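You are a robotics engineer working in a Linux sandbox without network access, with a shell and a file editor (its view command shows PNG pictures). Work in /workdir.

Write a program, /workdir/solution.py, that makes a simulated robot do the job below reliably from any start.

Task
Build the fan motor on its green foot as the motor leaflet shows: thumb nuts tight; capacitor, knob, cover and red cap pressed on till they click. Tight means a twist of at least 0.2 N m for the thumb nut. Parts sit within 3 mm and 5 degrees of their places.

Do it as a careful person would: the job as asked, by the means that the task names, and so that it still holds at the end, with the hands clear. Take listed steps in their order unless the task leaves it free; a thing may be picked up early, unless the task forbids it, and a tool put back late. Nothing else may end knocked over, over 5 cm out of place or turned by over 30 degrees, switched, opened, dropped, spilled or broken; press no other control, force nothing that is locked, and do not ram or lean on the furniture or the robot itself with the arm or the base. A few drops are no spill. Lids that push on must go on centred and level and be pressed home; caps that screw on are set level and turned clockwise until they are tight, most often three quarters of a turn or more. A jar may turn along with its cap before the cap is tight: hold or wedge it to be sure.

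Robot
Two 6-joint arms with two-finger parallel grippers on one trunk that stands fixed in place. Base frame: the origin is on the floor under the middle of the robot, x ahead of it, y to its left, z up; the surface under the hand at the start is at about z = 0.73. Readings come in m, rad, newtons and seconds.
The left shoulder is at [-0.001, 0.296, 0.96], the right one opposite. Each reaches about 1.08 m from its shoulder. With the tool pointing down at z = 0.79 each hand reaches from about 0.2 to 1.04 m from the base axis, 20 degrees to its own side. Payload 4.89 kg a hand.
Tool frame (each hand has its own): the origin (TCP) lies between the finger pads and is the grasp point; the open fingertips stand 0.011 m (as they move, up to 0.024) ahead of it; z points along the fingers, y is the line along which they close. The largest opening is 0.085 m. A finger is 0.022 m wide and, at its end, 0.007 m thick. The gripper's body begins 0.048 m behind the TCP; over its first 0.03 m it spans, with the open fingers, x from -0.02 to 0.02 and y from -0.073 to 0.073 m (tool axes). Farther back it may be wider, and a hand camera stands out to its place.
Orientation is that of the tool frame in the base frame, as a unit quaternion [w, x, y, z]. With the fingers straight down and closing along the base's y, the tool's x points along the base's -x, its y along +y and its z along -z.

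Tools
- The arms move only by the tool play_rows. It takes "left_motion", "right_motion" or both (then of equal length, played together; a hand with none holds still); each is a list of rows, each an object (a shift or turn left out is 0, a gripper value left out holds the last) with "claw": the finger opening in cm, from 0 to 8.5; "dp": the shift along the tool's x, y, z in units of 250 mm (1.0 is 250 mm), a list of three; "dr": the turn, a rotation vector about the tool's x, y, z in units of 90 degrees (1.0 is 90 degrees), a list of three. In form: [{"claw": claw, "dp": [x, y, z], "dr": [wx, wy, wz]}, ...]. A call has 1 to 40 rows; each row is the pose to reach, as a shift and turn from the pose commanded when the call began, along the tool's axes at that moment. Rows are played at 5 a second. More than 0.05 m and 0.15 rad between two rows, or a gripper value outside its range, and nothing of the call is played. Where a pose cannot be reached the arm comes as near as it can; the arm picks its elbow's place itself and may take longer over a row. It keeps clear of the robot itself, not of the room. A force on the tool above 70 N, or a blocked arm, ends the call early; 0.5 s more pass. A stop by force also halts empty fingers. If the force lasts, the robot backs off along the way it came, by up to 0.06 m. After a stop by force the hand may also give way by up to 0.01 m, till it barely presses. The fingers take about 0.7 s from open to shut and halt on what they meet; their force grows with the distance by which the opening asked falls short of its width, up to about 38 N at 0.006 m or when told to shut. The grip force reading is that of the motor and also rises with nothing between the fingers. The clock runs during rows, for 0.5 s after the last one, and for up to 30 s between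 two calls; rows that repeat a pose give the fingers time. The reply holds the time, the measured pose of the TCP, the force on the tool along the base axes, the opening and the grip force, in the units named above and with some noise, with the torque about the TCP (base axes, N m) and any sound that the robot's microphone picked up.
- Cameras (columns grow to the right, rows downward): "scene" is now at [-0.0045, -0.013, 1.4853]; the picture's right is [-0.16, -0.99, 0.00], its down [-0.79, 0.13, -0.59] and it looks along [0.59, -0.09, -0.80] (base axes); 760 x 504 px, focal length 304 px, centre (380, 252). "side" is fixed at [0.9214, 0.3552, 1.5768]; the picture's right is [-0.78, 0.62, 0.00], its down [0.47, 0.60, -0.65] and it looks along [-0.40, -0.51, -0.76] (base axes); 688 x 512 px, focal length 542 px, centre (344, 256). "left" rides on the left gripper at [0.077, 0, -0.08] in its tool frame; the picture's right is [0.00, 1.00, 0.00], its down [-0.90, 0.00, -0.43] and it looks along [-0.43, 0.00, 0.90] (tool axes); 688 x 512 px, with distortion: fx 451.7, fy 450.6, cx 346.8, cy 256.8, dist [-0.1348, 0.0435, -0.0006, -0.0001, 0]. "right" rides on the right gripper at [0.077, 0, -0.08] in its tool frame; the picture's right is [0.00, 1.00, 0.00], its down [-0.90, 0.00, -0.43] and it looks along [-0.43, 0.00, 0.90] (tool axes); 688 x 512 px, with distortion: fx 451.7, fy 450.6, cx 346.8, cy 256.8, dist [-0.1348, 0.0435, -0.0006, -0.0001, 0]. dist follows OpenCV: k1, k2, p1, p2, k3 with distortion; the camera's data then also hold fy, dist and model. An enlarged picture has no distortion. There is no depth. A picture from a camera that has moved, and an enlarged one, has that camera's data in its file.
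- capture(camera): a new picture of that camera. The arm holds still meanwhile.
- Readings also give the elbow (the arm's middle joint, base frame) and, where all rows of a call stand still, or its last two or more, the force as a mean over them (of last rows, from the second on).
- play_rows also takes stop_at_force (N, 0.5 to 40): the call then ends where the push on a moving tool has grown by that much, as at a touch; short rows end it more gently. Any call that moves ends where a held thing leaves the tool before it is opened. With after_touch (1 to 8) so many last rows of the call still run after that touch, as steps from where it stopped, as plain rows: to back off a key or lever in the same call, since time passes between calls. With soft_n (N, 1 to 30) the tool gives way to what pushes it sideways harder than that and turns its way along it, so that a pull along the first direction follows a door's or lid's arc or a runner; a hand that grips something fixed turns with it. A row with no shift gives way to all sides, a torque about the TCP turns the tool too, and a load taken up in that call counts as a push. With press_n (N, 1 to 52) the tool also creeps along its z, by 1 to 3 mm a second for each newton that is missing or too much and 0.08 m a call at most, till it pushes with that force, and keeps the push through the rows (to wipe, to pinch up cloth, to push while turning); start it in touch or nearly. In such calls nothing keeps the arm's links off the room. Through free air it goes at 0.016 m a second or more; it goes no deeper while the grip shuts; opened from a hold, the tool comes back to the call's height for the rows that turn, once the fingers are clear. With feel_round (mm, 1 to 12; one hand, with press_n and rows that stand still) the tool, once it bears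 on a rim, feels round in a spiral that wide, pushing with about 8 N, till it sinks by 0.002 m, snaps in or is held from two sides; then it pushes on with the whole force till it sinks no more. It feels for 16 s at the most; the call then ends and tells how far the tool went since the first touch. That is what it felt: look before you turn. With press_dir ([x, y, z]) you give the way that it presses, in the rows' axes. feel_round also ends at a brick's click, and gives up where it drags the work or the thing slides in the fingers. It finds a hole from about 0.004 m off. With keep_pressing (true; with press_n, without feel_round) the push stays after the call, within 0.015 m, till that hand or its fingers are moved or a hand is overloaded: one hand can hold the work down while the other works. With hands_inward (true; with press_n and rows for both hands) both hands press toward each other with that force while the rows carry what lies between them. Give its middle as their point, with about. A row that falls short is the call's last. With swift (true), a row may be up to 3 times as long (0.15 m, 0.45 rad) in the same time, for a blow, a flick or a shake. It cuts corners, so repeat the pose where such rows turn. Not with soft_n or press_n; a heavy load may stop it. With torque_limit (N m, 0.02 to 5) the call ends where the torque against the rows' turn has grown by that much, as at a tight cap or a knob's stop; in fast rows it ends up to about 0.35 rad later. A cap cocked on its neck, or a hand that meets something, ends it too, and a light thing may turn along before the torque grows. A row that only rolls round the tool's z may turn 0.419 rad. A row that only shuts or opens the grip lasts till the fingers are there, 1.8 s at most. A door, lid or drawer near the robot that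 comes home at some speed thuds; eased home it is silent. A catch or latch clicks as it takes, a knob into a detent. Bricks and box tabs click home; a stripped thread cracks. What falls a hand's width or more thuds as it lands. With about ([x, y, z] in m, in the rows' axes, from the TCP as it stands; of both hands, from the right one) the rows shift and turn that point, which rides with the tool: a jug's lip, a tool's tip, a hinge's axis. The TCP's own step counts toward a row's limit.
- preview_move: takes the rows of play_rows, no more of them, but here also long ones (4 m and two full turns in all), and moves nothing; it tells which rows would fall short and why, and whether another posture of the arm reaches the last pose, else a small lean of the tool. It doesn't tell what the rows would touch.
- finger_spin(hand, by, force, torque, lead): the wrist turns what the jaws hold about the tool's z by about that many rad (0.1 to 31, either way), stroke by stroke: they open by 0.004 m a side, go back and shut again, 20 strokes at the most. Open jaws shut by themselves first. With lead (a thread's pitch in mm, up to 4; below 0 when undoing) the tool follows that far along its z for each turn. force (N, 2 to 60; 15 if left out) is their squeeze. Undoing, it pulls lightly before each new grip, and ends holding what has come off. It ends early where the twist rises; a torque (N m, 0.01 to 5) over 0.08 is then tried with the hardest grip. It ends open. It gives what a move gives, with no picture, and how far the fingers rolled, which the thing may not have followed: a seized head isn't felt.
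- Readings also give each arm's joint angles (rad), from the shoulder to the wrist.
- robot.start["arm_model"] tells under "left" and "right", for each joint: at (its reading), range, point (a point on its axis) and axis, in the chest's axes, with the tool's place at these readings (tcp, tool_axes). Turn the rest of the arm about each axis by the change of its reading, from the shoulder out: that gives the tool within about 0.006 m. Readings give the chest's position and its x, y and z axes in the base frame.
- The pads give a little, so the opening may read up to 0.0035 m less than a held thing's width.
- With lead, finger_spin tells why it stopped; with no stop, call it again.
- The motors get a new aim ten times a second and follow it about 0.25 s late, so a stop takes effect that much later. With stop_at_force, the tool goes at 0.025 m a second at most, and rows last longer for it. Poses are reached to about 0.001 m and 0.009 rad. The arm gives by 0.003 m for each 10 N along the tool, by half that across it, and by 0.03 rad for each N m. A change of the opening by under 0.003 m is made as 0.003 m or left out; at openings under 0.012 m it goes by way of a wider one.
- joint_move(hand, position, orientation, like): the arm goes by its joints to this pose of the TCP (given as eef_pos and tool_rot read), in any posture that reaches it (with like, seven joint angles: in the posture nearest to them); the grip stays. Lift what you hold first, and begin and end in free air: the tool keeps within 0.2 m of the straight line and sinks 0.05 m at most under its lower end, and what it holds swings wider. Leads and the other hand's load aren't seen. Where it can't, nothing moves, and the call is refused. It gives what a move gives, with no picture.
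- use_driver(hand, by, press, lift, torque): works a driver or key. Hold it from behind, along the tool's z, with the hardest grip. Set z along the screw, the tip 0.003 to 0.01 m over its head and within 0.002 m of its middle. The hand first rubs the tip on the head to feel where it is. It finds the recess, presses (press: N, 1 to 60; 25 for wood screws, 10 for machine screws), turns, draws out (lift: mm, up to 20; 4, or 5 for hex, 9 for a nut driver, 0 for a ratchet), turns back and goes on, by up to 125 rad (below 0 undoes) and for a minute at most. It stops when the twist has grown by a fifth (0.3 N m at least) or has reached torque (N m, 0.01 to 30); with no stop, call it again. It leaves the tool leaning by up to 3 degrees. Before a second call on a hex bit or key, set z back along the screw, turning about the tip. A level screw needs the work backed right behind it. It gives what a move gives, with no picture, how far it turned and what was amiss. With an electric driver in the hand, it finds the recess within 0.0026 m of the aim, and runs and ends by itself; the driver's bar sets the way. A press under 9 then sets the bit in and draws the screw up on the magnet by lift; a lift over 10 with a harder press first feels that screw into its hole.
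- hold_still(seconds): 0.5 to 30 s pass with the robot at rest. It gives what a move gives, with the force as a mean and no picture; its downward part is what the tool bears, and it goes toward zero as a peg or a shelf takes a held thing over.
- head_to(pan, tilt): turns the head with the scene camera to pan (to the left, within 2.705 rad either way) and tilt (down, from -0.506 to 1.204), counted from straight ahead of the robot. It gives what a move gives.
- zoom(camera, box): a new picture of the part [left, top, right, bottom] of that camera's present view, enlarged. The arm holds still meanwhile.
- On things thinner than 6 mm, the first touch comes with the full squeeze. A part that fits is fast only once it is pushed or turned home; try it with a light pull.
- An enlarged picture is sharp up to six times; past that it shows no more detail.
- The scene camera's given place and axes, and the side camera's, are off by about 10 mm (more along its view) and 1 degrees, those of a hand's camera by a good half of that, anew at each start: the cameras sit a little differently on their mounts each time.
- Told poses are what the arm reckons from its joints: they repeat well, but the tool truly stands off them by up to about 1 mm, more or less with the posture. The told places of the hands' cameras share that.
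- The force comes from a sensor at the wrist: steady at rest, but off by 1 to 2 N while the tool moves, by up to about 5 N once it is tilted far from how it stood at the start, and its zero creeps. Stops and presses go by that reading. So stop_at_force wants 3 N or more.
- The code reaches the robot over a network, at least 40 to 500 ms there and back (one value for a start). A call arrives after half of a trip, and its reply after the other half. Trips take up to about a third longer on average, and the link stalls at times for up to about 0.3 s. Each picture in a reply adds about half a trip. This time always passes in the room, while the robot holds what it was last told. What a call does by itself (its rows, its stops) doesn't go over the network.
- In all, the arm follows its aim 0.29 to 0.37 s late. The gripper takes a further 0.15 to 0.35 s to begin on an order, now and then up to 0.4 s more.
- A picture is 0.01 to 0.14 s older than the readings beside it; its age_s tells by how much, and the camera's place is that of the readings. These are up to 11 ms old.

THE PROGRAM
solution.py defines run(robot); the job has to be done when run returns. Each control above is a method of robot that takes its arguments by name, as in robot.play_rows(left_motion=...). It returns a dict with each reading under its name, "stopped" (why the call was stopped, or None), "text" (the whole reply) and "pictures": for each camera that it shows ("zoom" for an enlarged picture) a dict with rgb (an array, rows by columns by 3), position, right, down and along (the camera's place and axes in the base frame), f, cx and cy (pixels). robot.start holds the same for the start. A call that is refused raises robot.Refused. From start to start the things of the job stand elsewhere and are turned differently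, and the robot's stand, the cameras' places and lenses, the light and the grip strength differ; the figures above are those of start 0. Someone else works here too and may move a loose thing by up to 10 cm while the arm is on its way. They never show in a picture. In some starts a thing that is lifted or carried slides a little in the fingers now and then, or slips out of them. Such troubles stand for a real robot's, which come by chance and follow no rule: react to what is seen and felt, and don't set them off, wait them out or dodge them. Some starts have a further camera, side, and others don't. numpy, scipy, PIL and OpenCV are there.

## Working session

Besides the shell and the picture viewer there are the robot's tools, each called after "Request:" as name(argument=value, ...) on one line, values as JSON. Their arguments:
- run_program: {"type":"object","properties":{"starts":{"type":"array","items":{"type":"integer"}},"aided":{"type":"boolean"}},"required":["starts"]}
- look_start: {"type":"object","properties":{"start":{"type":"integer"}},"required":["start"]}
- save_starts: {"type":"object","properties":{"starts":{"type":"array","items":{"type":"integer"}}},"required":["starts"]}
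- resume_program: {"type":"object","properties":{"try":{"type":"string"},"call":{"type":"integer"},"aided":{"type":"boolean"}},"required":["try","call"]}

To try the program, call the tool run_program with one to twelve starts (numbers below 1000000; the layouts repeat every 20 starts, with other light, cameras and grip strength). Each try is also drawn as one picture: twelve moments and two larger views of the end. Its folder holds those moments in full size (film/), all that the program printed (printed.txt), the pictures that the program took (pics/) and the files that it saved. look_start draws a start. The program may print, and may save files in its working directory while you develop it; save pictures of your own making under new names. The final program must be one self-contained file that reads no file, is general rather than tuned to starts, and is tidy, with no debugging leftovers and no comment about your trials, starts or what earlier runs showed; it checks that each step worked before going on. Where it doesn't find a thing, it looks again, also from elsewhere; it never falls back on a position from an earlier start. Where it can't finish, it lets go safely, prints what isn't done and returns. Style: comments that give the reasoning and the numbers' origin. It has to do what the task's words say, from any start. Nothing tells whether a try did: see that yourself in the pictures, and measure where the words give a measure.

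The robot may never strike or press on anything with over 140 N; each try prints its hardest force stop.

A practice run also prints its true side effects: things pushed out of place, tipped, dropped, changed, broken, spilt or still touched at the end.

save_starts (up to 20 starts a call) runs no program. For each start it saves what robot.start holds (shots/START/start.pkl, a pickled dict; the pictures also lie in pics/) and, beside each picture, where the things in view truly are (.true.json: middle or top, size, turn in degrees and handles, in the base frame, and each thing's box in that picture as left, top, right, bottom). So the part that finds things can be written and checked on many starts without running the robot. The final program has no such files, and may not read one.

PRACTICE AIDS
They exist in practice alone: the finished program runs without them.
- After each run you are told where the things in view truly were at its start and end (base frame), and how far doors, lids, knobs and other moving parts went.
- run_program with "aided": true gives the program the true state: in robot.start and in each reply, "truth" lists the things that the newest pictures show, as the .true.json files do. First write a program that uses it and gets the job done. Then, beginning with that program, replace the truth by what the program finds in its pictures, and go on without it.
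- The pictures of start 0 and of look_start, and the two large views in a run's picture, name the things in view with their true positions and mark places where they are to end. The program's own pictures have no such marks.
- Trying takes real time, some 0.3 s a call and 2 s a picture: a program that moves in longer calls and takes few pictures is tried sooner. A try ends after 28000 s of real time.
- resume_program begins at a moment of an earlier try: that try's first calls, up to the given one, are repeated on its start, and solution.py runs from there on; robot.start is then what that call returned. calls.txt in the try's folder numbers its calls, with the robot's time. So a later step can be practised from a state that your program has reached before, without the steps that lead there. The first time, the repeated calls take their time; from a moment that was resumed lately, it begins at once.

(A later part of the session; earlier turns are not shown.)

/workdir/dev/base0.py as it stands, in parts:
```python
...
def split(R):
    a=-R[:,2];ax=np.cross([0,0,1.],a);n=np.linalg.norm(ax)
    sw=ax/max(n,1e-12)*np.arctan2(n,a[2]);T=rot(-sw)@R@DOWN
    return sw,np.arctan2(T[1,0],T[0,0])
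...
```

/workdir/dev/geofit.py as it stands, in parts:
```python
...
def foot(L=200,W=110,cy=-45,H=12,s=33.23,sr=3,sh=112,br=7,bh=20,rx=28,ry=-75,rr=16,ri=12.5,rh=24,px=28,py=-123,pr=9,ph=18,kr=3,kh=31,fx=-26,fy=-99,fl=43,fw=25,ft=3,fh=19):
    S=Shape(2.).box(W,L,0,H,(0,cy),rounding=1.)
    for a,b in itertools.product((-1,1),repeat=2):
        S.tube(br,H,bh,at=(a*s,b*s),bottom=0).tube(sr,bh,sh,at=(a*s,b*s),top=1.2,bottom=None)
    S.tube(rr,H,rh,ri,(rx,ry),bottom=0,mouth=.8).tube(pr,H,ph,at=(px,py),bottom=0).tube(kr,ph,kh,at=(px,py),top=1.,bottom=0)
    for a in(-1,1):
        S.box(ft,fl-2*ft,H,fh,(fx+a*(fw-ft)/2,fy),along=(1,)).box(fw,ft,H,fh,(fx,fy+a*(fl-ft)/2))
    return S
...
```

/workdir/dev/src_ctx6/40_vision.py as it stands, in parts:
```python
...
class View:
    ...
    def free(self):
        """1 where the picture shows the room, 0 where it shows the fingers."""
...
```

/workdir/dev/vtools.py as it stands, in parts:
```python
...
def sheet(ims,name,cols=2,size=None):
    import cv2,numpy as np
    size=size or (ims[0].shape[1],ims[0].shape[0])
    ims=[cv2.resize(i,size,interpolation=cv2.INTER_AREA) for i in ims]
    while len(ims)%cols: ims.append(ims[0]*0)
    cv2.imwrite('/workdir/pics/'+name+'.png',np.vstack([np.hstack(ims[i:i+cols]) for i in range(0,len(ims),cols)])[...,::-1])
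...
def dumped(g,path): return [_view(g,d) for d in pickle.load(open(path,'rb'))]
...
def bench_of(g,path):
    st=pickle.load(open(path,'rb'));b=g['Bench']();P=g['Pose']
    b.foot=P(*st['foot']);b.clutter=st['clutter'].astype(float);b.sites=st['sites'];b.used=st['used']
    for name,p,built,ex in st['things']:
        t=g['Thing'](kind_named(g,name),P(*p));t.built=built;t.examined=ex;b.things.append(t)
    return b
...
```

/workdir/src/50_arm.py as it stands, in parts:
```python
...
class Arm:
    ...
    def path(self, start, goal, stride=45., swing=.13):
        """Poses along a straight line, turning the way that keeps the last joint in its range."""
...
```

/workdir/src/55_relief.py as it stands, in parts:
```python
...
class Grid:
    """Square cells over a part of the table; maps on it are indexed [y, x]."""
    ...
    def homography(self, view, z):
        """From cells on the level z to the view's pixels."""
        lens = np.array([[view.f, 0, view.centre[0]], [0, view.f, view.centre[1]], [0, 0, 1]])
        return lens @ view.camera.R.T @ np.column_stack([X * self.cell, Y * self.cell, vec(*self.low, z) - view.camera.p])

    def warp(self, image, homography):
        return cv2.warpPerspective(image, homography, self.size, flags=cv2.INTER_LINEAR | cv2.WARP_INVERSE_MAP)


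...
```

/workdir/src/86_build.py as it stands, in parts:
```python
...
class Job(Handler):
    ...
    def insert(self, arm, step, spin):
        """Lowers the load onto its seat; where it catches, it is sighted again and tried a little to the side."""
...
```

View /workdir/runs/023_start32/film.png

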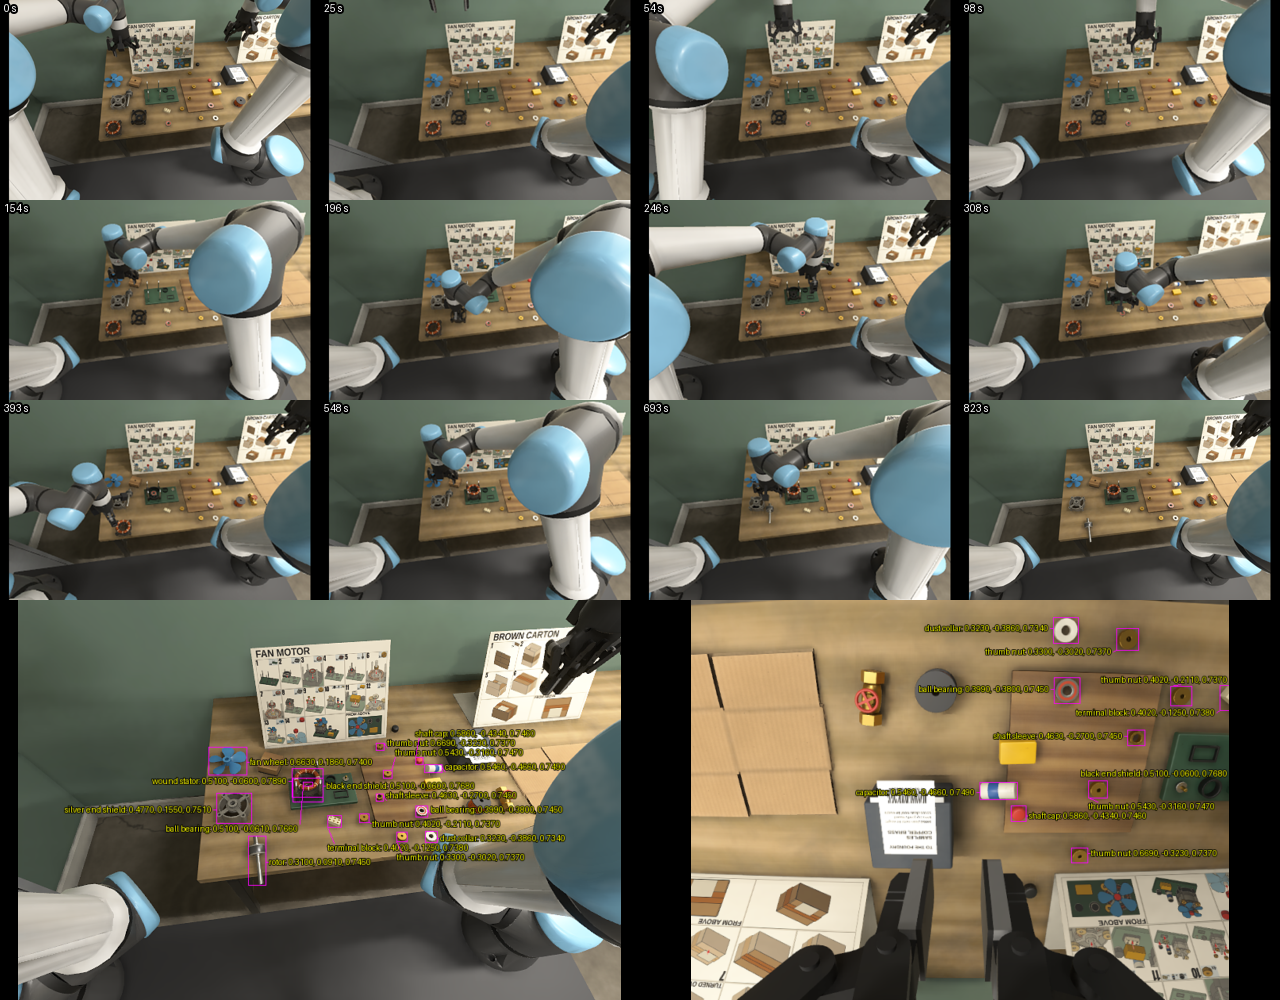

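```bash
cd /workdir && for s in 30 34 22 23 26 31 32 37 39 20; do echo == $s; grep -h "^PLAN stage\|^PLAN build.*crowd [1-9]\|^PLAN build.*crowd 0.[5-9]\|^SETBACK" runs/023_start$s/log.txt | cut -c1-120; done
```

```text
== 30
PLAN stage bearing right lean -0 width 31.9 cost 0.15 tip 5.5 crowd 0.01 0.00 doubt 0.0
PLAN stage terminal block right lean 0 width 35.8 cost 0.80 tip 2.7 crowd 0.06 0.00 doubt 0.0
SETBACK the terminal block was not as it had been seen
== 34
SETBACK the bearing was not as it had been seen
PLAN stage capacitor right lean 90 width 52.2 cost 0.80 tip 26.1 crowd 0.59 0.00 doubt 0.0
PLAN stage capacitor right lean -90 width 25.1 cost 1.57 tip 29.0 crowd 0.00 0.00 doubt 0.0
PLAN build cover right lean -0 width 32.6 cost 0.15 tip 13.0 crowd 1.56 0.04 doubt 0.0
SETBACK the cover was not as it had been seen
PLAN build cover right lean -0 width 32.6 cost 0.15 tip 13.0 crowd 0.55 0.04 doubt 0.0
SETBACK the collar was not as it had been seen
== 22
PLAN stage bearing right lean -0 width 31.9 cost 0.15 tip 5.5 crowd 0.01 0.00 doubt 0.0
PLAN stage thumb nut right lean -36 width 24.5 cost 0.62 tip 8.4 crowd 0.19 0.00 doubt 0.0
PLAN stage capacitor right lean 90 width 52.2 cost 0.50 tip 26.1 crowd 0.03 0.00 doubt 0.0
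SETBACK the capacitor was not as it had been seen
PLAN stage capacitor left lean -90 width 25.1 cost 1.57 tip 29.0 crowd 0.45 0.00 doubt 0.0
== 23
PLAN stage capacitor right lean -90 width 25.1 cost 1.57 tip 29.0 crowd 0.00 0.00 doubt 0.0
SETBACK the red cap was not as it had been seen
== 26
SETBACK the thumb nut is not in the fingers
PLAN stage capacitor right lean 90 width 52.2 cost 0.80 tip 26.1 crowd 0.30 0.00 doubt 0.0
PLAN stage cover right lean -0 width 49.4 cost 0.80 tip 5.4 crowd 0.57 0.00 doubt 0.0
== 31
PLAN stage rotor left lean 90 width 11.8 cost 0.86 tip 60.5 crowd 0.90 0.00 doubt 0.0
SETBACK the rotor is not in the fingers
PLAN stage rotor left lean 90 width 11.8 cost 1.66 tip 60.5 crowd 0.34 0.00 doubt 0.0
SETBACK the rotor is not in the fingers
PLAN stage rotor left lean 67 width 11.8 cost 0.86 tip 58.8 crowd 1.20 0.00 doubt 0.9
SETBACK the rotor is not in the fingers
PLAN stage rotor left lean 90 width 11.8 cost 1.66 tip 60.5 crowd 0.30 0.06 doubt 2.0
SETBACK the rotor is not in the fingers
PLAN stage rotor left lean 113 width 11.8 cost 1.86 tip 70.7 crowd 0.94 0.00 doubt 1.3
SETBACK the thumb nut was not as it had been seen
PLAN stage capacitor right lean 90 width 25.1 cost 0.74 tip 34.0 crowd 0.33 0.00 doubt 0.0
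== 32
SETBACK the bearing is not in the fingers
SETBACK the stator was not as it had been seen
PLAN stage rotor right lean 90 width 11.8 cost 0.86 tip 60.5 crowd 1.35 0.00 doubt 0.0
SETBACK the rotor is not in the fingers
PLAN stage rotor right lean 90 width 11.8 cost 1.66 tip 60.5 crowd 1.91 0.00 doubt 0.0
SETBACK the rotor is not in the fingers
PLAN stage rotor right lean 67 width 11.8 cost 1.66 tip 59.6 crowd 2.55 0.00 doubt 1.0
SETBACK the rotor is not in the fingers
PLAN stage rotor right lean 67 width 11.8 cost 1.66 tip 59.6 crowd 2.05 0.00 doubt 1.0
SETBACK the rotor is not in the fingers
SETBACK the right arm was stopped on its way
== 37
SETBACK the fingers met something on their way to the sleeve
PLAN build sleeve right lean -0 width 19.6 cost 0.15 tip 5.5 crowd 1.01 0.26 doubt 0.0
SETBACK the fingers met something on their way to the sleeve
PLAN build sleeve right lean -0 width 19.6 cost 0.15 tip 5.5 crowd 1.26 0.26 doubt 2.8
SETBACK the fingers met something on their way to the sleeve
PLAN stage sleeve right lean 23 width 19.6 cost 2.68 tip 11.9 crowd 0.06 0.00 doubt 2.3
SETBACK the fingers met something on their way to the sleeve
PLAN stage sleeve right lean -0 width 19.6 cost 1.88 tip 3.0 crowd 0.67 0.00 doubt 5.0
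PLAN stage capacitor right lean 90 width 52.2 cost 0.50 tip 26.1 crowd 0.00 0.00 doubt 0.0
PLAN build terminal block right lean -0 width 18.1 cost 0.00 tip 8.0 crowd 0.67 0.61 doubt 0.0
PLAN stage cover left lean 0 width 49.4 cost 0.80 tip 5.4 crowd 0.00 0.00 doubt 0.0
== 39
PLAN stage bearing left lean -17 width 31.9 cost 0.30 tip 5.3 crowd 0.01 0.00 doubt 0.0
PLAN stage knob left lean -17 width 24.4 cost 0.30 tip 5.3 crowd 0.00 0.01 doubt 0.0
PLAN stage capacitor left lean 90 width 25.1 cost 1.14 tip 47.5 crowd 0.00 0.00 doubt 0.0
PLAN stage capacitor left lean -72 width 25.1 cost 1.25 tip 26.5 crowd 0.00 0.00 doubt 0.0
PLAN build terminal block left lean -0 width 18.1 cost 0.00 tip 8.0 crowd 0.84 0.61 doubt 0.0
PLAN stage cover right lean -0 width 32.6 cost 0.00 tip 8.0 crowd 0.03 0.00 doubt 0.0
PLAN stage collar left lean 17 width 30.2 cost 1.01 tip 5.3 crowd 0.00 0.00 doubt 0.0
== 20
SETBACK the cover was not as it had been seen
```

```bash
cd /workdir && W=170 dev/lg 23.37 "PLAN.*sleeve" 50; LG=1 W=170 dev/lg 23.37 "PLAN.*sleeve" 12
```

```text
PLAN build sleeve right lean -0 width 19.6 cost 0.15 tip 5.5 crowd 0.19 0.26 doubt 0.0
    take [ 690.55 -219.82  760.03] lean [-0.  0.] yaw 90.0 
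    put [560.78  90.08 833.73] lean [-0. -0.] yaw 44.9
hover: merit 1.08 colour 0.98 flip [74] moved [0.21 0.39 0.02] [ 690.76 -219.43  730.02] lean [ 0. -0.] yaw 0.0
blocked [ 0.25 -0.19  3.3 ]
dump 2 round
examine sleeve 4 [ 690.76 -219.43  735.27] [(273, 1.14, '[ 690.86 -219.23  734.77]', 0), (272, 1.14, '[ 690.85 -219.22  734.8 ]', 0), (269, 1.14, '[ 690.86 -219.23  734.7
SETBACK the fingers met something on their way to the sleeve
PLAN build sleeve right lean -0 width 19.6 cost 0.15 tip 5.5 crowd 1.01 0.26 doubt 0.0
    take [ 690.86 -219.23  760.03] lean [-0.  0.] yaw -17.8 
    put [560.78  90.08 833.73] lean [-0. -0.] yaw 44.9
hover: merit 1.11 colour 0.98 flip [78] moved [-0.1   0.32 -0.01] [ 690.77 -218.91  729.99] lean [-0.  0.] yaw -32.8
blocked [ 0.05 -0.31  3.24]
dump 3 round
examine sleeve 4 [ 690.77 -218.91  735.24] [(279, 1.17, '[ 690.75 -219.32  734.73]', 0), (278, 1.17, '[ 690.75 -219.32  734.73]', 0), (277, 1.16, '[ 690.74 -219.32  734.7
SETBACK the fingers met something on their way to the sleeve
PLAN build sleeve right lean -0 width 19.6 cost 0.15 tip 5.5 crowd 1.26 0.26 doubt 2.8
    take [ 690.75 -219.32  760.03] lean [-0.  0.] yaw 30.0 
    put [560.78  90.08 833.73] lean [-0. -0.] yaw 44.9
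hover: merit 1.12 colour 0.99 flip [77] moved [-0.21  0.25 -0.01] [ 690.54 -219.07  729.99] lean [-0.  0.] yaw 0.0
blocked [0.57 0.05 3.33]
dump 4 round
examine sleeve 4 [ 690.54 -219.07  735.24] [(289, 1.19, '[ 690.76 -219.37  735.01]', 0), (288, 1.19, '[ 690.76 -219.38  735.  ]', 0), (287, 1.19, '[ 690.77 -219.36  735.0
SETBACK the fingers met something on their way to the sleeve
PLAN stage sleeve right lean 23 width 19.6 cost 2.68 tip 11.9 crowd 0.06 0.00 doubt 2.3
    take [ 690.41 -226.67  760.65] lean [40.06 -1.88] yaw -92.7 
    put [436.35 136.33 760.65] lean [-34.73 -20.05] yaw 120.0
hover: merit 1.10 colour 1.00 flip [69] moved [ 0.11 -0.34 -0.  ] [ 690.87 -219.71  730.  ] lean [-0.02 -0.  ] yaw -32.7
blocked [-0.21 -3.33  4.81]
dump 5 round
examine sleeve 4 [ 690.87 -219.7   735.25] [(274, 1.17, '[ 690.76 -219.44  734.91]', 0), (272, 1.16, '[ 690.75 -219.43  734.9 ]', 0), (272, 1.16, '[ 690.75 -219.43  734.9
SETBACK the fingers met something on their way to the sleeve
PLAN stage sleeve right lean -0 width 19.6 cost 1.88 tip 3.0 crowd 0.67 0.00 doubt 5.0
    take [ 698.66 -223.75  757.53] lean [-0.  0.] yaw 151.4 
    put [433.64 123.64 757.53] lean [-0.  0.] yaw 45.0
hover: merit 1.07 colour 0.96 flip [76] moved [-0.12 -0.27 -0.01] [ 690.65 -219.72  729.99] lean [0. 0.] yaw -163.6
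at grasp: err [-0.14 -0.19  0.24]
in hand: merit 1.05 [1.05 0.93 0.94 0.93 0.23 0.32] shift [-0.96 -0.11 -0.1 ] turn [ 0.02 -0.08  0.  ]
AIM off left [-0.4   3.19 -1.86] [ 3.56  1.9  -1.79]
dump 6 round
examine sleeve 4 [439.8  130.02 735.19] [(139, 0.86, '[439.68 129.65 735.11]', 0), (139, 0.86, '[439.78 129.65 735.22]', 0), (137, 0.85, '[439.7  129.57 735.18]', 0)]
PLAN build sleeve left lean -0 width 19.6 cost 0.15 tip 5.5 crowd 0.00 0.26 doubt 0.0
    take [439.68 129.65 760.03] lean [-0.  0.] yaw -22.1 
    put [560.78  90.08 833.73] lean [-0. -0.] yaw -15.1
hover: merit 1.13 colour 1.00 flip [77] moved [0.42 0.93 0.  ] [440.1  130.58 730.  ] lean [-0.  0.] yaw 97.9
at grasp: err [0.08 0.24 0.31]
in hand: merit 1.09 [1.09 0.96 0.97 0.96 0.97 0.31] shift [ 0.24 -0.01  0.02] turn [ 0.03 -0.13 -0.  ]
foot: support 0.55 shift [ 0.13 -0.05  0.  ] now [560.91  90.03 729.7 ] lean [-0. -0.] yaw -0.2
mate: support 0.74 top moved [-0.15  0.44  0.02] off [-0.15  0.44 73.02]
down [0. 0.]: height -0.02 off [-0.06 -0.15] force [0.  0.  1.1]
PLAN build sleeve right lean -0 width 19.6 cost 0.15 tip 5.5 crowd 0.19 0.26 doubt 0.0
    take [ 690.55 -219.82  760.03] lean [-0.  0.] yaw 90.0 
    put [560.78  90.08 833.73] lean [-0. -0.] yaw 44.9
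#169 [543s +4.2] play_rows {} R n=15 claw=2.96 t=255.5 p=[ 690.2 -218.9  790.2] f=[-0.6, -0.3, 0.2] tq=[0.03, -0.1, 0.02] w=29.2 g=0.1
#170 [544s +1.0] zoom right
hover: merit 1.08 colour 0.98 flip [74] moved [0.21 0.39 0.02] [ 690.76 -219.43  730.02] lean [ 0. -0.] yaw 0.0
#171 [546s +1.0] play_rows {} R n=2 claw=-1.00 t=256.9 p=[ 690.4 -219.1  775.5] f=[-0.1, 0.0, 0.8] tq=[0.0, 0.0, 0.02] w=29.2 g=0.0
#172 [548s +2.2] play_rows {'stop_at_force': 6.0} R n=2 claw=-1.00 t=258.4 p=[ 691.  -219.3  763.2] f=[-1.4, 0.1, 1.3] tq=[-0.02, -0.1, 0.03] w=29.2 g=0.1
       stopped in row 2 (right hand): the force on the tool changed by as much as was asked; the commanded pose now lies on the row's line, as far along as the tool got
blocked [ 0.25 -0.19  3.3 ]
#173 [549s +1.6] play_rows {} R n=3 claw=-1.00 t=259.8 p=[ 690.9 -219.3  791.9] f=[-0.2, 0.2, -0.1] tq=[-0.01, 0.0, -0.01] w=29.2 g=0.0
#176 [552s +1.9] play_rows {} R n=9 claw=8.50 t=262.5 p=[ 703.6 -231.   853.5] f=[-0.1, -0.3, -0.2] tq=[0.03, 0.0, 0.01] w=85.1 g=0.1
```

```bash
cd /workdir && cat dev/dv.py | head -40; ls runs/023_start37 | head -30; ls runs/023_start37/*.jpg runs/023_start37/*.png 2>/dev/null | grep -i sleeve | head
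```

```text
import sys,glob,cv2,numpy as np,os
# dv.py [run] a b c-d ... : contact sheet of dbg pictures
args=sys.argv[1:]
run=sorted(glob.glob('/workdir/runs/*'))[-1]
if args and args[0].startswith('r') and args[0][1].isdigit():
    a,_,b=args[0][1:].partition('.');run=glob.glob('/workdir/runs/%03d_start%s'%(int(a),b or '*'))[0];args=args[1:]
fs=sorted(glob.glob(run+'/dbg/*'))
if not args: print(' '.join(os.path.basename(f)[:-4] for f in fs));sys.exit()
sel=[]
for a in args:
    if a[0].isdigit():
        lo,_,hi=a.partition('-');sel+=[f for f in fs if int(lo)<=int(os.path.basename(f)[:3])<=int(hi or lo)]
    elif a[0]=='-': sel+=fs[int(a):]
    else: sel+=[f for f in fs if a in os.path.basename(f)]
cols=2 if len(sel)<=4 else 3 if len(sel)<=9 else 4
size={2:(688,512),3:(500,372),4:(380,283)}[cols]
ims=[cv2.resize(cv2.imread(f),size,interpolation=cv2.INTER_AREA) for f in sel]
while len(ims)%cols: ims.append(ims[0]*0)
cv2.imwrite('/workdir/pics/t.png',np.vstack([np.hstack(ims[i:i+cols]) for i in range(0,len(ims),cols)]))
calls.txt
dbg
dbgv
film
film.png
log.txt
pics
printed.txt
solution.py
state_0.json
state_0.pkl
state_1.json
state_1.pkl
state_10.json
state_10.pkl
state_11.json
state_11.pkl
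state_12.json
state_12.pkl
state_13.json
state_13.pkl
state_14.json
state_14.pkl
state_15.json
state_15.pkl
state_16.json
state_16.pkl
state_17.json
state_17.pkl
state_2.json
```

```bash
cd /workdir && python dev/dv.py r23.37 | tr ' ' '\n' | grep sleeve | head -8; python dev/dv.py r23.37 $(python dev/dv.py r23.37 | tr ' ' '\n' | grep sleeve | head -4 | cut -c1-3)
```

```text
019_hover_sleeve_1.08
020_examine_sleeve_1.14
021_examine_sleeve_1.14
022_examine_sleeve_1.14
023_examine_sleeve_1.14
024_hover_sleeve_1.11
025_examine_sleeve_1.17
026_examine_sleeve_1.17
```

View /workdir/pics/t.png

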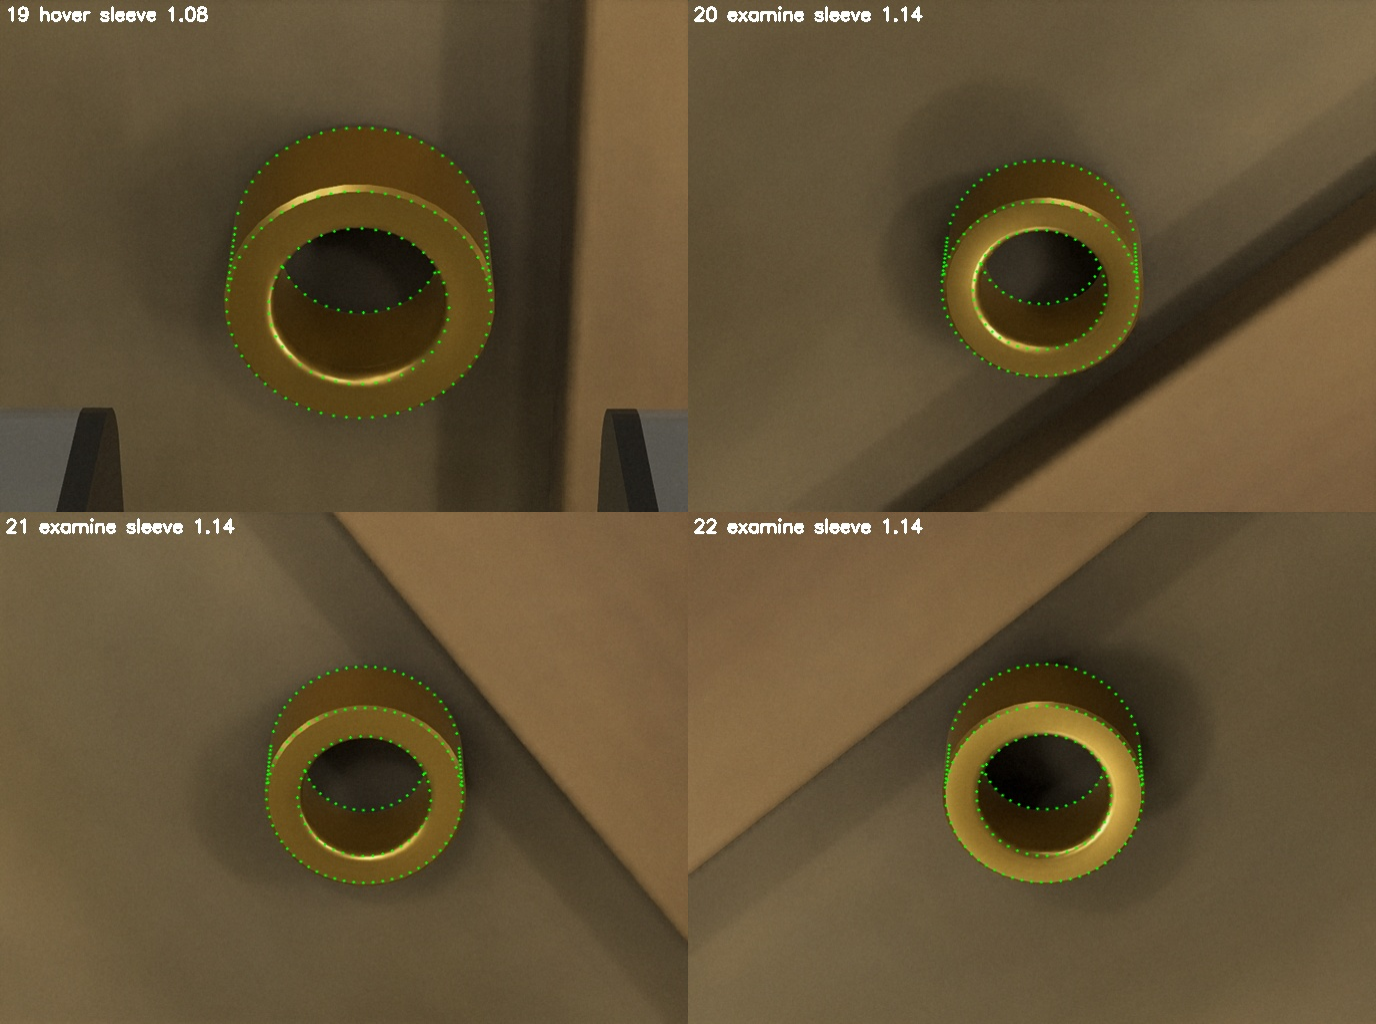

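```bash
cd /workdir && cat src/55_relief.py; cat dev/t28.py; cat dev/vtools.py
```

```text
# ---------------------------------------------------------------------------------------------
# Maps of the table, made from many pictures
# ---------------------------------------------------------------------------------------------

class Grid:
    """Square cells over a part of the table; maps on it are indexed [y, x]."""

    def __init__(self, low, high, cell):
        self.low, self.cell = np.array(low[:2], float), cell
        self.size = tuple(int(n) for n in np.ceil((np.array(high[:2]) - self.low) / cell) + 1)

    def places(self, x, y, z):
        return np.column_stack([self.low + self.cell * np.column_stack([x, y]), z + 0. * np.ravel(x)])

    def homography(self, view, z):
        """From cells on the level z to the view's pixels."""
        lens = np.array([[view.f, 0, view.centre[0]], [0, view.f, view.centre[1]], [0, 0, 1]])
        return lens @ view.camera.R.T @ np.column_stack([X * self.cell, Y * self.cell, vec(*self.low, z) - view.camera.p])

    def warp(self, image, homography):
        return cv2.warpPerspective(image, homography, self.size, flags=cv2.INTER_LINEAR | cv2.WARP_INVERSE_MAP)


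def find_foot(views):
    """The place of the green plate's middle and its turn, which may be off by half a turn; or None."""
    grid = Grid((150, -500), (1000, 500), 4.)
    green, seen = 0., 1e-3
    for view in views:
        r, g, b = cv2.split(cv2.GaussianBlur(view.rgb.astype(np.float32), (0, 0), 1.))
        # The table's wood is redder than green under any light; the fan is bluer.
        homography, free = grid.homography(view, TABLE + PLATE), view.free()
        green = green + grid.warp(free * ((g > 1.08 * r + 2) & (g > b)), homography)
        seen = seen + grid.warp(free, homography)
    best = 0.45, None
    offsets = np.stack(np.meshgrid(*[np.arange(-36, 37) * grid.cell] * 2), -1)
    for yaw in turns(72)[:36] - PI / 2:
        beyond = np.max(abs(offsets @ rot(Z * yaw)[:2, :2]) - [55, 100], -1)
        plate, rim = beyond < 0, (beyond > 4) & (beyond < 24)
        # A green wall is as green outside the plate's outline as inside it.
        score = cv2.filter2D(green / seen, -1, plate / plate.sum() - 1.5 * rim / rim.sum())
        y, x = np.unravel_index(score.argmax(), score.shape)
        if score[y, x] > best[0]:
            best = score[y, x], upright(grid.places(x, y, TABLE)[0], yaw)
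    return best[1]


def shades(rgb):
    """Brightness and two hues on a log scale, on which an edge is as strong in shadow as in light."""
    return np.log(rgb.astype(np.float32) + 12) @ np.float32([[.33, .7, .35], [.34, -.7, .35], [.33, 0, -.7]])


def colours_at(view, points):
    pixels = view.project(points)[0]
    u, v = np.round(pixels[view.inside(pixels)]).astype(int).T
    return shades(view.rgb[v, u])


def colour_of(kind, pose, views):
    """A part's shades less the wood's, from the darker half of the views: glare only ever brightens."""
    skin, colours = kind.skin[::1 + len(kind.skin) // 200], []
    for view in views:
        seen = colours_at(view, pose(skin[~kind.shape.hides(skin, pose.inv()(view.camera.p), .3)]))
        if len(seen) > 10:
            colours.append(seen.mean(0) - view.arm.wood)
    return np.mean(sorted(colours, key=lambda c: c[0])[:(len(colours) + 1) // 2], 0) if colours else vec(9, 9, 9)


def likeness(seen, due):
    """Near 1 where two colours are alike, near 0 where they aren't. Glare may take half of a hue away."""
    grey = vec(0, -.06, -.14)
    seen, due = seen - grey, due - grey
    due[1:] *= np.clip(seen[1:] @ due[1:] / (due[1:] @ due[1:] + 1e-6), .5, 1.1)
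    off = (seen - due) / (vec(.4, .06, .09) + vec(0, .2, .2) * abs(due))
    return 1 / (1 + (off @ off) ** 2 / 6)


def colour_match(kind, pose, views):
    """Over the foot, the black parts mirror its green."""
    seen, tints = colour_of(kind, pose, views), (0, .5, 1) if kind in (BLACK, KNOB) else (0,)
    return max(likeness(seen, kind.colour + tint * vec(0, -.13, -.1)) for tint in tints)


def merit_of(kind, pose, views, blockers, reach=1.):
    """About 1 where the views show the part at this pose, under 0.5 where they don't."""
    return support(kind.shape, pose, views, blockers, reach) / kind.shows * colour_match(kind, pose, views)


def evidence(kind, pose, views, blockers):
    """Weighs poses of a part against each other: missing edges count against one, as a quarter match by chance."""
    shown, length = tally(kind.shape, pose, views, blockers, .8)
    return shown - .25 * length


def standing(kind, shift, rise, turn, tilt=.005):
    """The belief that a part stands level, and is round or turned by about that much."""
    return stiffness((shift, shift, rise), (tilt, tilt, turn if kind.period else 1e-4))


def settle(kind, pose, views, blockers, reaches=(4, 3, 2, 1.5, 1, 1, .7)):
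    """(merit, pose) of the best fit near a pose. A tilt must fit clearly better than none to be believed."""
    starts = [(pose, stiffness(4., .25), .9)]
    if pose.tilt > .5 and not kind.plain:
        starts.append((pose @ kind.flip, stiffness(4., .25), .9))
    if pose.tilt < .5:
        starts.append((pose.turned(shortest_turn(pose.axis, Z), pose(kind.middle)), standing(kind, 5., 1.5, .2), 1.))
    found = []
    for start, prior, odds in starts:
        fitted = fit(kind.shape, start, views, prior, reaches, blockers, pivot=kind.middle, every=2)
        found.append((odds * evidence(kind, fitted, views, blockers), fitted))
    pose = max(found, key=first)[1]
    return merit_of(kind, pose, views, blockers), pose


def attitudes(kind, odd, step):
    """Rotations for a search, step mm apart at the part's rim: those that it mostly has, or all the others."""
    def fine(angle, apart):
        return np.linspace(0, angle, max(1, round(angle * kind.radius / apart)), endpoint=False)

    if not odd:
        lying = [rot(Z * a) @ rot(Y * PI / 2) for a in fine(2 * PI, step)] if kind in (CAPACITOR, ROTOR) else []
        return [rot(Z * a) for a in fine(kind.period, step)] + lying
    step *= 1.4 if kind.radius < 35 else 1.8 if kind is ROTOR else 4.
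    tilts = np.append(fine(PI / 2, step)[1:], PI / 2)
    tilts = tilts if kind.plain else np.concatenate([tilts, PI - tilts[:-1]])
    return [rot(Z * a) @ rot(Y * PI) for a in fine(kind.period, step) if not kind.plain] + [
        rot(Z * a) @ rot(Y * tilt) @ rot(Z * spin) for tilt in tilts for spin in fine(kind.period, 1.5 * step)
        for a in fine(2 * PI, step / math.sin(tilt) ** .5)]


class Survey:
    """What a set of views shows over a part of the table, level by level.

    An edge that lies on a level falls on the same cells of it in all views. agreement tells how
    alike the views' colour slopes are in each cell; lines, on the fine levels, how much each
    cell looks like an edge that faces each of four directions, 22.5 degrees apart.
    """

    def __init__(self, views, low, high, top=0., step=2.):
        """The levels lie step apart within the box from low to high, and farther apart from there up to top."""
        self.views, self.step, self.grid = views, step, Grid(low, high, step)
        self.fine = np.arange(max(low[2], TABLE) - 3 * step, high[2], step)
        self.levels = np.append(self.fine, np.arange(self.fine[-1] + 3.5, top, 3.5))
        shape = self.grid.size[::-1]
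        self.agreement = np.zeros((len(self.levels), *shape), np.uint8)
        self.lines = np.zeros((4, len(self.fine), *shape), np.int8)
        sources = []
        for view in views:
            pixel = view.f * self.step / (view.camera.p[2] - TABLE)
            image = shades(cv2.GaussianBlur(view.rgb, (0, 0), .4 * pixel)) * 64 + (-150, 128, 128)
            sources.append((view, np.uint8(np.clip(image, 0, 255)),
                            cv2.erode(view.free().astype(np.uint8), np.ones((9, 9)), borderValue=0)))
        for k, z in enumerate(self.levels):
            slopes, (own, count, cos, sin) = np.zeros((6, *shape), np.float32), np.zeros((4, *shape), np.float32)
            for view, image, free in sources:
                homography = self.grid.homography(view, z)
                seen = self.grid.warp(free, homography)
                x, y, w, h = cv2.boundingRect(seen)
                if min(w, h) < 3 or z > view.camera.p[2] - 60:
                    continue
                box = np.s_[..., y:y + h, x:x + w]
                flat = cv2.warpPerspective(image, homography @ [[1, 0, x], [0, 1, y], [0, 0, 1]], (w, h), None,
                                           cv2.INTER_LINEAR | cv2.WARP_INVERSE_MAP, cv2.BORDER_REPLICATE)
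                g = np.array([cv2.Sobel(c, cv2.CV_32F, *d) for d in ((1, 0), (0, 1)) for c in cv2.split(flat)])
                # A step of 7 % in brightness counts half; the wood's grain is fainter.
                g *= seen[box] / np.sqrt(np.einsum('cyx,cyx->yx', g, g) + np.float32(18 ** 2))
                xx, yy = np.einsum('cyx,cyx->yx', g[:3], g[:3]), np.einsum('cyx,cyx->yx', g[3:], g[3:])
                slopes[box] += g
                own[box] += xx + yy
                count[box] += seen[box]
                if k < len(self.fine):
                    cos[box] += xx - yy
                    sin[box] += 2 * np.einsum('cyx,cyx->yx', g[:3], g[3:])
            pairs = (np.einsum('cyx,cyx->yx', slopes, slopes) - own) / (count * (count - 1) + 3)
            self.agreement[k] = np.clip(255 * cv2.GaussianBlur(pairs, (0, 0), 1.), 0, 255)
            if k < len(self.fine):
                self.lines[:, k] = [100 * (cos * math.cos(a) + sin * math.sin(a)) / (count + .7) for a in turns(8)[:4]]

    def relief(self):
        """Points on the edges of all that stands on the table."""
        found = []
        for view in self.views:
            image = shades(cv2.GaussianBlur(view.rgb, (0, 0), 1.))
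            gx, gy = (np.int16(cv2.Sobel(image, cv2.CV_32F, *d) * 125) for d in ((1, 0), (0, 1)))
            v, u = np.nonzero(cv2.Canny(gx, gy, 12, 25, L2gradient=True) * view.free())
            rays = np.column_stack([(np.column_stack([u, v]) - view.centre) / view.f, 1 + 0 * u])[::2] @ view.camera.R.T
            rays = rays[rays[:, 2] < -.3]
            rays = rays / rays[:, 2:]
            scores = np.zeros((len(self.levels), len(rays)), np.float32)
            for k, z in enumerate(self.levels):
                cells = (view.camera.p + rays * (z - view.camera.p[2]))[:, :2] - self.grid.low
                scores[k] = cv2.remap(self.agreement[k], np.float32(cells[None] / self.step), None, cv2.INTER_LINEAR)[0]
            # Each edge pixel takes the level on which the views agree best, if no other comes near.
            z, best = self.levels[scores.argmax(0)], scores.max(0)
            rival = np.where(abs(self.levels[:, None] - z) > 14, scores, 0).max(0)
            keep = (best > 65) & (rival < .8 * best)
            found.append(view.camera.p + rays[keep] * (z[keep] - view.camera.p[2])[:, None])
        # A point counts where three views have one.
        votes = 0
        points = np.vstack(found)
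        for own in found:
            votes = votes + (cKDTree(own).query(points, distance_upper_bound=4.)[0] < 4)
        return points[(votes >= 3) & (points[:, 2] > TABLE + 5)]

    def places_like(self, kind, rotations, rests):
        """Poses whose edges the maps show, the best first: each place's best rotation and each rotation's best place.

        rests is the range of levels, counted from the lowest, on which the part's underside may lie.
        """
        margin = math.ceil(kind.radius / self.step) + 1
        height, width = np.array(self.lines.shape[2:]) - 2 * margin
        best, which, lift = np.zeros((3, height, width), np.int16)
        poses, found = [], set()
        for R in rotations:
            pose = Pose(R=R).shifted(-R @ kind.middle)
            pose = pose.shifted(-Z * kind.bottom(pose))
            eye = pose.inv()(Z * 1e4)
            points, tangents, weights = kind.shape.outline(eye)
            tangents = tangents @ R.T
            length = np.cumsum(weights * ~kind.shape.hides(points, eye, .3) * np.hypot(*tangents.T[:2]))
            chosen = np.searchsorted(length, (np.arange(64) + .5) / 64 * length[-1])
            cells = np.round(pose(points[chosen]) / self.step).astype(int) + (margin, margin, 3)
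            facing = np.round(np.arctan2(tangents[chosen, 0], -tangents[chosen, 1]) * 8 / PI).astype(int) % 8
            score = np.zeros((len(rests), height, width), np.int16)
            for (x, y, z), k in zip(cells, facing):
                layers = self.lines[k % 4, z + rests.start:z + rests.stop:rests.step, y:y + height, x:x + width]
                (np.add if k < 4 else np.subtract)(score[:len(layers)], layers, out=score[:len(layers)])
            z, y, x = np.unravel_index(score.argmax(), score.shape)
            found.add((score[z, y, x], len(poses), z, y, x))
            for z, layer in enumerate(score):
                better = layer > best
                best[better], which[better], lift[better] = layer[better], len(poses), z
            poses.append(pose)
        for y, x in np.argwhere((best == cv2.dilate(best, np.ones((9, 9)))) & (best > 0)):
            found.add((best[y, x], which[y, x], lift[y, x], y, x))
        return [poses[i].shifted(self.grid.places(x + margin, y + margin, self.fine[3] + rests[z] * self.step)[0])
                for _, i, z, y, x in sorted(found, reverse=True)[:1500]]

    def views_of(self, at, radius):
        """The nearest views of a ball, cut down to it."""
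        crops = (view.crop(at, radius) for view in sorted(self.views, key=lambda view: norm(view.camera.p - at)))
        return list(itertools.islice(filter(None, crops), 6))

    def hints(self, kind, rotations, rests, bench, each):
        """Poses worth a fit, with their views: free on the bench, of the right colour, and unlike each other.

        each is how many attitudes are given for one place.
        """
        given = []
        for pose in self.places_like(kind, rotations, rests):
            middle = pose(kind.middle)
            near = [other for at, other in given if norm(at - middle) < min(.6 * kind.radius, 12)]
            if len(near) < each and all(kind.turn_between(pose, other) > .4 for other in near):
                given.append((middle, pose))
                views = [] if bench.taken(kind, pose, .35) else self.views_of(middle, kind.radius + 8)
                if views and colour_match(kind, pose, views) > .15:
                    yield pose, views

    def candidates(self, kind, odd, bench, count):
        """(merit, pose) of the likeliest places of a kind; the best first."""
        # The board is 10 mm high; in odd attitudes a part may lie on anything.
        rests = range(0, len(self.fine) - 15, 2) if odd else range(0, 6, 5)
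        hints = self.hints(kind, attitudes(kind, odd, 2.5 * self.step), rests, bench, 1 + odd)
        found = [settle(kind, pose, views, bench.blockers(pose(kind.middle)))
                 for pose, views in itertools.islice(hints, count)]
        return sorted(found, key=first, reverse=True)

    def suspects(self, kind, bench):
        """Places worth a closer look for a part in any attitude, the likeliest first."""
        found, places, scale = [], [], vec(.4, .06, .09)
        for merit, pose in self.candidates(kind, False, bench, 8) + self.candidates(kind, True, bench, 50):
            at = pose(kind.middle)
            # Shadows and the board's edges make shapes of bare wood.
            colour = colour_of(kind, pose, self.views_of(at, kind.radius + 8))
            to_wood, to_part = norm(colour / scale), norm((colour - kind.colour) / scale)
            if merit > .25 and kind.bottom(pose) > TABLE - 6 and not bench.taken(kind, pose):
                found.append((merit * to_wood / (to_wood + to_part), at))
        for _, at in sorted(found, key=first, reverse=True):
            if all(norm(at - other) > 6 + .5 * kind.radius for other in places):
                places.append(at)
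        self.found = sorted(found, key=first, reverse=True)  # DEV
        return places

    def best_fit(self, kind, bench):
        """(merit, pose) of the place and attitude that account for most edges; the fits race in two rounds."""
        blockers, poses = bench.blockers(vec(*self.grid.low, TABLE), reach=250.), []
        for odd, count in ((False, 10), (True, 50)):
            hints = self.hints(kind, attitudes(kind, odd, 2.5 * self.step), range(len(self.fine)), bench, count - 8)
            poses += [pose for pose, _ in itertools.islice(hints, count)]

        def weight(pose):
            if kind.bottom(pose) < TABLE - 2.5 or bench.taken(kind, pose):
                return -math.inf
            return evidence(kind, pose, self.views, blockers) * colour_match(kind, pose, self.views)

        poses = [fit(kind.shape, pose, self.views, stiffness(4., .25), (3, 2, 2, 1.5, 1), blockers, pivot=kind.middle,
                     every=2) for pose in poses]
        found = [settle(kind, pose, self.views, blockers, (2, 1.5, 1, .7, .5, .5))
                 for pose in sorted(poses, key=weight, reverse=True)[:6]]
        self.found = [(weight(pose), merit, pose) for merit, pose in found]  # DEV
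        return max((fitted for fitted in found if weight(fitted[1]) > 0), key=lambda fitted: weight(fitted[1]),
                   default=(0., None))
import sys;sys.path.insert(0,'dev')
from t21 import *
def top(b,at,extra=(),R=95,s=2):
    im=np.zeros((2*R*s,2*R*s,3),np.uint8)
    def put(p,c=None,r=2):
        p=p[np.argsort(p[:,2])]
        col=cv2.applyColorMap(np.uint8(np.clip(np.sqrt(np.maximum(p[:,2:]-730,0)/100),0,1)*255),cv2.COLORMAP_TURBO)[:,0,::-1] if len(p) else []
        for q,k in zip(p,col): cv2.circle(im,(int((at[1]+R-q[1])*s),int((at[0]+R-q[0])*s)),r,c or k.tolist(),-1)
    for sk in b.skins(): put(sk,(90,90,90),1)
    put(b.clutter)
    for e in extra: put(e,(255,255,255),1)
    return im
if __name__=='__main__':
  ims=[]
  for d,i,k in [('022_start10',13,TERMINAL)]+[(f'022_start{s}',12,CAPACITOR) for s in (14,8,11,17,18,19)]+[('022_start17',4,SLEEVE)]:
    b=bench_of(G,f'runs/{d}/state_{i}.pkl');job=job_of(b);th=b.loose(k)[0];p=job.plan_building(th,STEPS[i])
    pts=p.take.tool(hand_shape(round(p.take.hold.wide)).skin(3));im=top(b,th.middle,[pts[pts[:,2]<(745 if k is not TERMINAL else 800)]])
    bl=[l.strip() for l in open(f'runs/{d}/log.txt').read().split(f'== state {i} ')[1].split('== state')[0].split('\n') if l.startswith('blocked')]
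    print(d,k.name,round(p.take.crowding,2),bl);ims.append(im)
  sheet(ims,'t',4)
import sys,pickle,glob,json,os,time
def load_src(*names):
    g={}
    for f in sorted(glob.glob('/workdir/src/*.py')):
        if not names or any(os.path.basename(f).startswith(n) for n in names):
            exec(compile(open(f).read(),f,'exec'),g)
    return g
def draw(view,items,blockers=(),scale=1):
    import cv2,numpy as np
    im=cv2.resize(view.rgb,None,fx=scale,fy=scale,interpolation=cv2.INTER_CUBIC) if scale!=1 else view.rgb.copy()
    cols=[(0,255,0),(255,0,255),(0,255,255),(255,0,0),(0,0,255)]
    for k,(sh,po) in enumerate(items):
        _,px,_,_,w=view.edges(sh,po,blockers)
        for u,v in (px+.5)*scale-.5: cv2.circle(im,(int(round(u*8)),int(round(v*8))),7,cols[k%5],-1,cv2.LINE_AA,3)
    return im
def sheet(ims,name,cols=2,size=None):
    import cv2,numpy as np
    size=size or (ims[0].shape[1],ims[0].shape[0])
    ims=[cv2.resize(i,size,interpolation=cv2.INTER_AREA) for i in ims]
    while len(ims)%cols: ims.append(ims[0]*0)
    cv2.imwrite('/workdir/pics/'+name+'.png',np.vstack([np.hstack(ims[i:i+cols]) for i in range(0,len(ims),cols)])[...,::-1])
def load_views(g,path):
    out=[]
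    for d in pickle.load(open(path,'rb')):
        tool=g['Pose'](*d['tool']);told=g['Pose'](*d['told'])
        v=g['View'](d['rgb'],told,d['f'],d['centre'],[(g['hand_shape'](round(d['opening']),False),tool)])
        v.told,v.tool,v.opening,v.side=told,tool,d['opening'],d['side'];out.append(v)
    return out
def survey_of(g,r):
    M=pickle.load(open('/workdir/dev/mounts2.pkl','rb'))
    if isinstance(r,int): r=[k for k in M if k.endswith('_start%d'%r)][-1]
    S=load_views(g,'/workdir/'+r+'/survey.pkl');P=g['Pose']
    mid=(M[r]['left'][0][0]+M[r]['right'][0][0])/2;mid[2]=730
    for v in S:
        b=mid-M[r][v.side][0][0]
        v.camera=(v.told@P(*M[r][v.side][1])).shifted(b);v.blockers=[(v.blockers[0][0],v.tool.shifted(b))]
    import types,numpy as np
    foot=P(mid,M[r]['right'][0][1]);gx,gy=np.meshgrid(np.arange(-200,200,5.),np.arange(-450,250,5.));pts=foot(np.column_stack([gx.ravel(),gy.ravel(),0*gx.ravel()]))
    for side in('left','right'):
        V=[v for v in S if v.side==side];arm=types.SimpleNamespace(wood=np.median(np.vstack([g['colours_at'](v,pts) for v in V]),0))
        for v in V: v.arm=arm
    return S,foot
def topmap(pts,foot,scale=.8,low=(-280,-640),high=(420,360)):
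    import cv2,numpy as np
    H,W=int((high[0]-low[0])*scale),int((high[1]-low[1])*scale)
    im=np.zeros((H,W,3),np.uint8);pts=pts[np.argsort(pts[:,2])]
    col=cv2.applyColorMap(np.uint8(np.clip(np.sqrt(np.maximum(pts[:,2:]-730,0)/280),0,1)*255),cv2.COLORMAP_TURBO)[:,0,::-1]
    r=((high[0]-(pts[:,0]-foot.p[0]))*scale).astype(int);c=((high[1]-(pts[:,1]-foot.p[1]))*scale).astype(int)
    ok=(r>=0)&(r<H-1)&(c>=0)&(c<W-1)
    for a,b in((0,0),(0,1),(1,0),(1,1)): im[r[ok]+a,c[ok]+b]=col[ok]
    return im
NAMES={'ball bearing':'bearing','wound stator':'stator','shaft sleeve':'sleeve','dust collar':'collar','fan wheel':'fan','shaft cap':'red cap'}
def truth_of(s):
    import numpy as np
    out=[]
    for f in glob.glob(f'/workdir/shots/{s%20}/pics/*.true.json'):
        for t in json.load(open(f))['things']:
            n=NAMES.get(t['name'],t['name']);c=np.array(t['centre'])*1000
            if not any(n==m and np.linalg.norm(c-d)<5 for m,d,_ in out): out.append((n,c,t['tilt']))
    return out
def _view(g,d):
    import cv2,types
    P=g['Pose'];tool=P(*d['tool'])
    v=g['View'](cv2.imdecode(d['png'],1),P(*d['camera']),d['f'],d['centre'],[(g['hand_shape'](round(d['opening']),False),tool)],types.SimpleNamespace(wood=d['wood']))
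    v.tool,v.opening=tool,d['opening'];return v
def dumped(g,path): return [_view(g,d) for d in pickle.load(open(path,'rb'))]
def shape_named(g,n):
    if isinstance(n,list): return g['Assembly']([(shape_named(g,a),g['Pose'](*b)) for a,b in n])
    return g['FOOT'] if n=='FOOT' else kind_named(g,n).shape
def kind_named(g,n): return next(k for k in g.values() if isinstance(k,g['Kind']) and k.name==n)
def dbgv(g,path):
    d=pickle.load(open(path,'rb'));f=lambda L:[(shape_named(g,a),g['Pose'](*b)) for a,b in L]
    return _view(g,d),f(d['items']),f(d['blockers'])
def bench_of(g,path):
    st=pickle.load(open(path,'rb'));b=g['Bench']();P=g['Pose']
    b.foot=P(*st['foot']);b.clutter=st['clutter'].astype(float);b.sites=st['sites'];b.used=st['used']
    for name,p,built,ex in st['things']:
        t=g['Thing'](kind_named(g,name),P(*p));t.built=built;t.examined=ex;b.things.append(t)
    return b
def rss(tag=''):
```

```bash
cd /workdir && ls runs/023_start37/*.pkl | grep -v state | head; ls runs/023_start37/dbgv | head -3; cat > dev/t30.py <<'E'
import sys;sys.path.insert(0,'dev')
from t21 import *
def survey_views(d):
    f=sorted(glob.glob(f'runs/{d}/*survey*'),key=os.path.getmtime)[0]
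    return dumped(G,f)
def ortho(views,foot,z=740):
    grid=Grid(foot.p+(-300,-630,0),foot.p+(450,400,0),2.)
    st=[]
    for v in views:
        H=grid.homography(v,z);im=grid.warp(v.rgb,H).astype(np.float32);im[grid.warp(v.free().astype(np.float32),H)<.99]=np.nan;st.append(im)
    return grid,np.nan_to_num(np.nanmedian(st,0))
if __name__=='__main__':
    import warnings;warnings.simplefilter('ignore')
    ims=[]
    for d in sys.argv[1:]:
        r,s=d.split('.');d='%03d_start%s'%(int(r),s);b=bench_of(G,f'runs/{d}/state_0.pkl')
        g,im=ortho(survey_views(d),b.foot);im=np.uint8(np.clip(im*1.3,0,255))
        c=((b.clutter[:,:2]-g.low)/2).astype(int);ok=(c>=0).all(1)&(c<g.size).all(1)&(b.clutter[:,2]<750);im[c[ok,1],c[ok,0]]=(0,255,255)
        ims.append(np.ascontiguousarray(im.transpose(1,0,2)[::-1,::-1]))
    sheet(ims,'t',3)
E
python dev/t30.py 23.37 23.30 23.34 23.22 23.23 23.26 23.31 23.32 23.39
```

```text
001_hover_black_end_shield_1.05.pkl
002_held_black_end_shield_1.20.pkl
003_foot_0.63.pklTraceback (most recent call last):
  File "/workdir/dev/t30.py", line 17, in <module>
    g,im=ortho(survey_views(d),b.foot);im=np.uint8(np.clip(im*1.3,0,255))
               ~~~~~~~~~~~~^^^
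  File "/workdir/dev/t30.py", line 4, in survey_views
    f=sorted(glob.glob(f'runs/{d}/*survey*'),key=os.path.getmtime)[0]
      ~~~~~~~~~~~~~~~~~~~~~~~~~~~~~~~~~~~~~~~~~~~~~~~~~~~~~~~~~~~~^^^
IndexError: list index out of range
```

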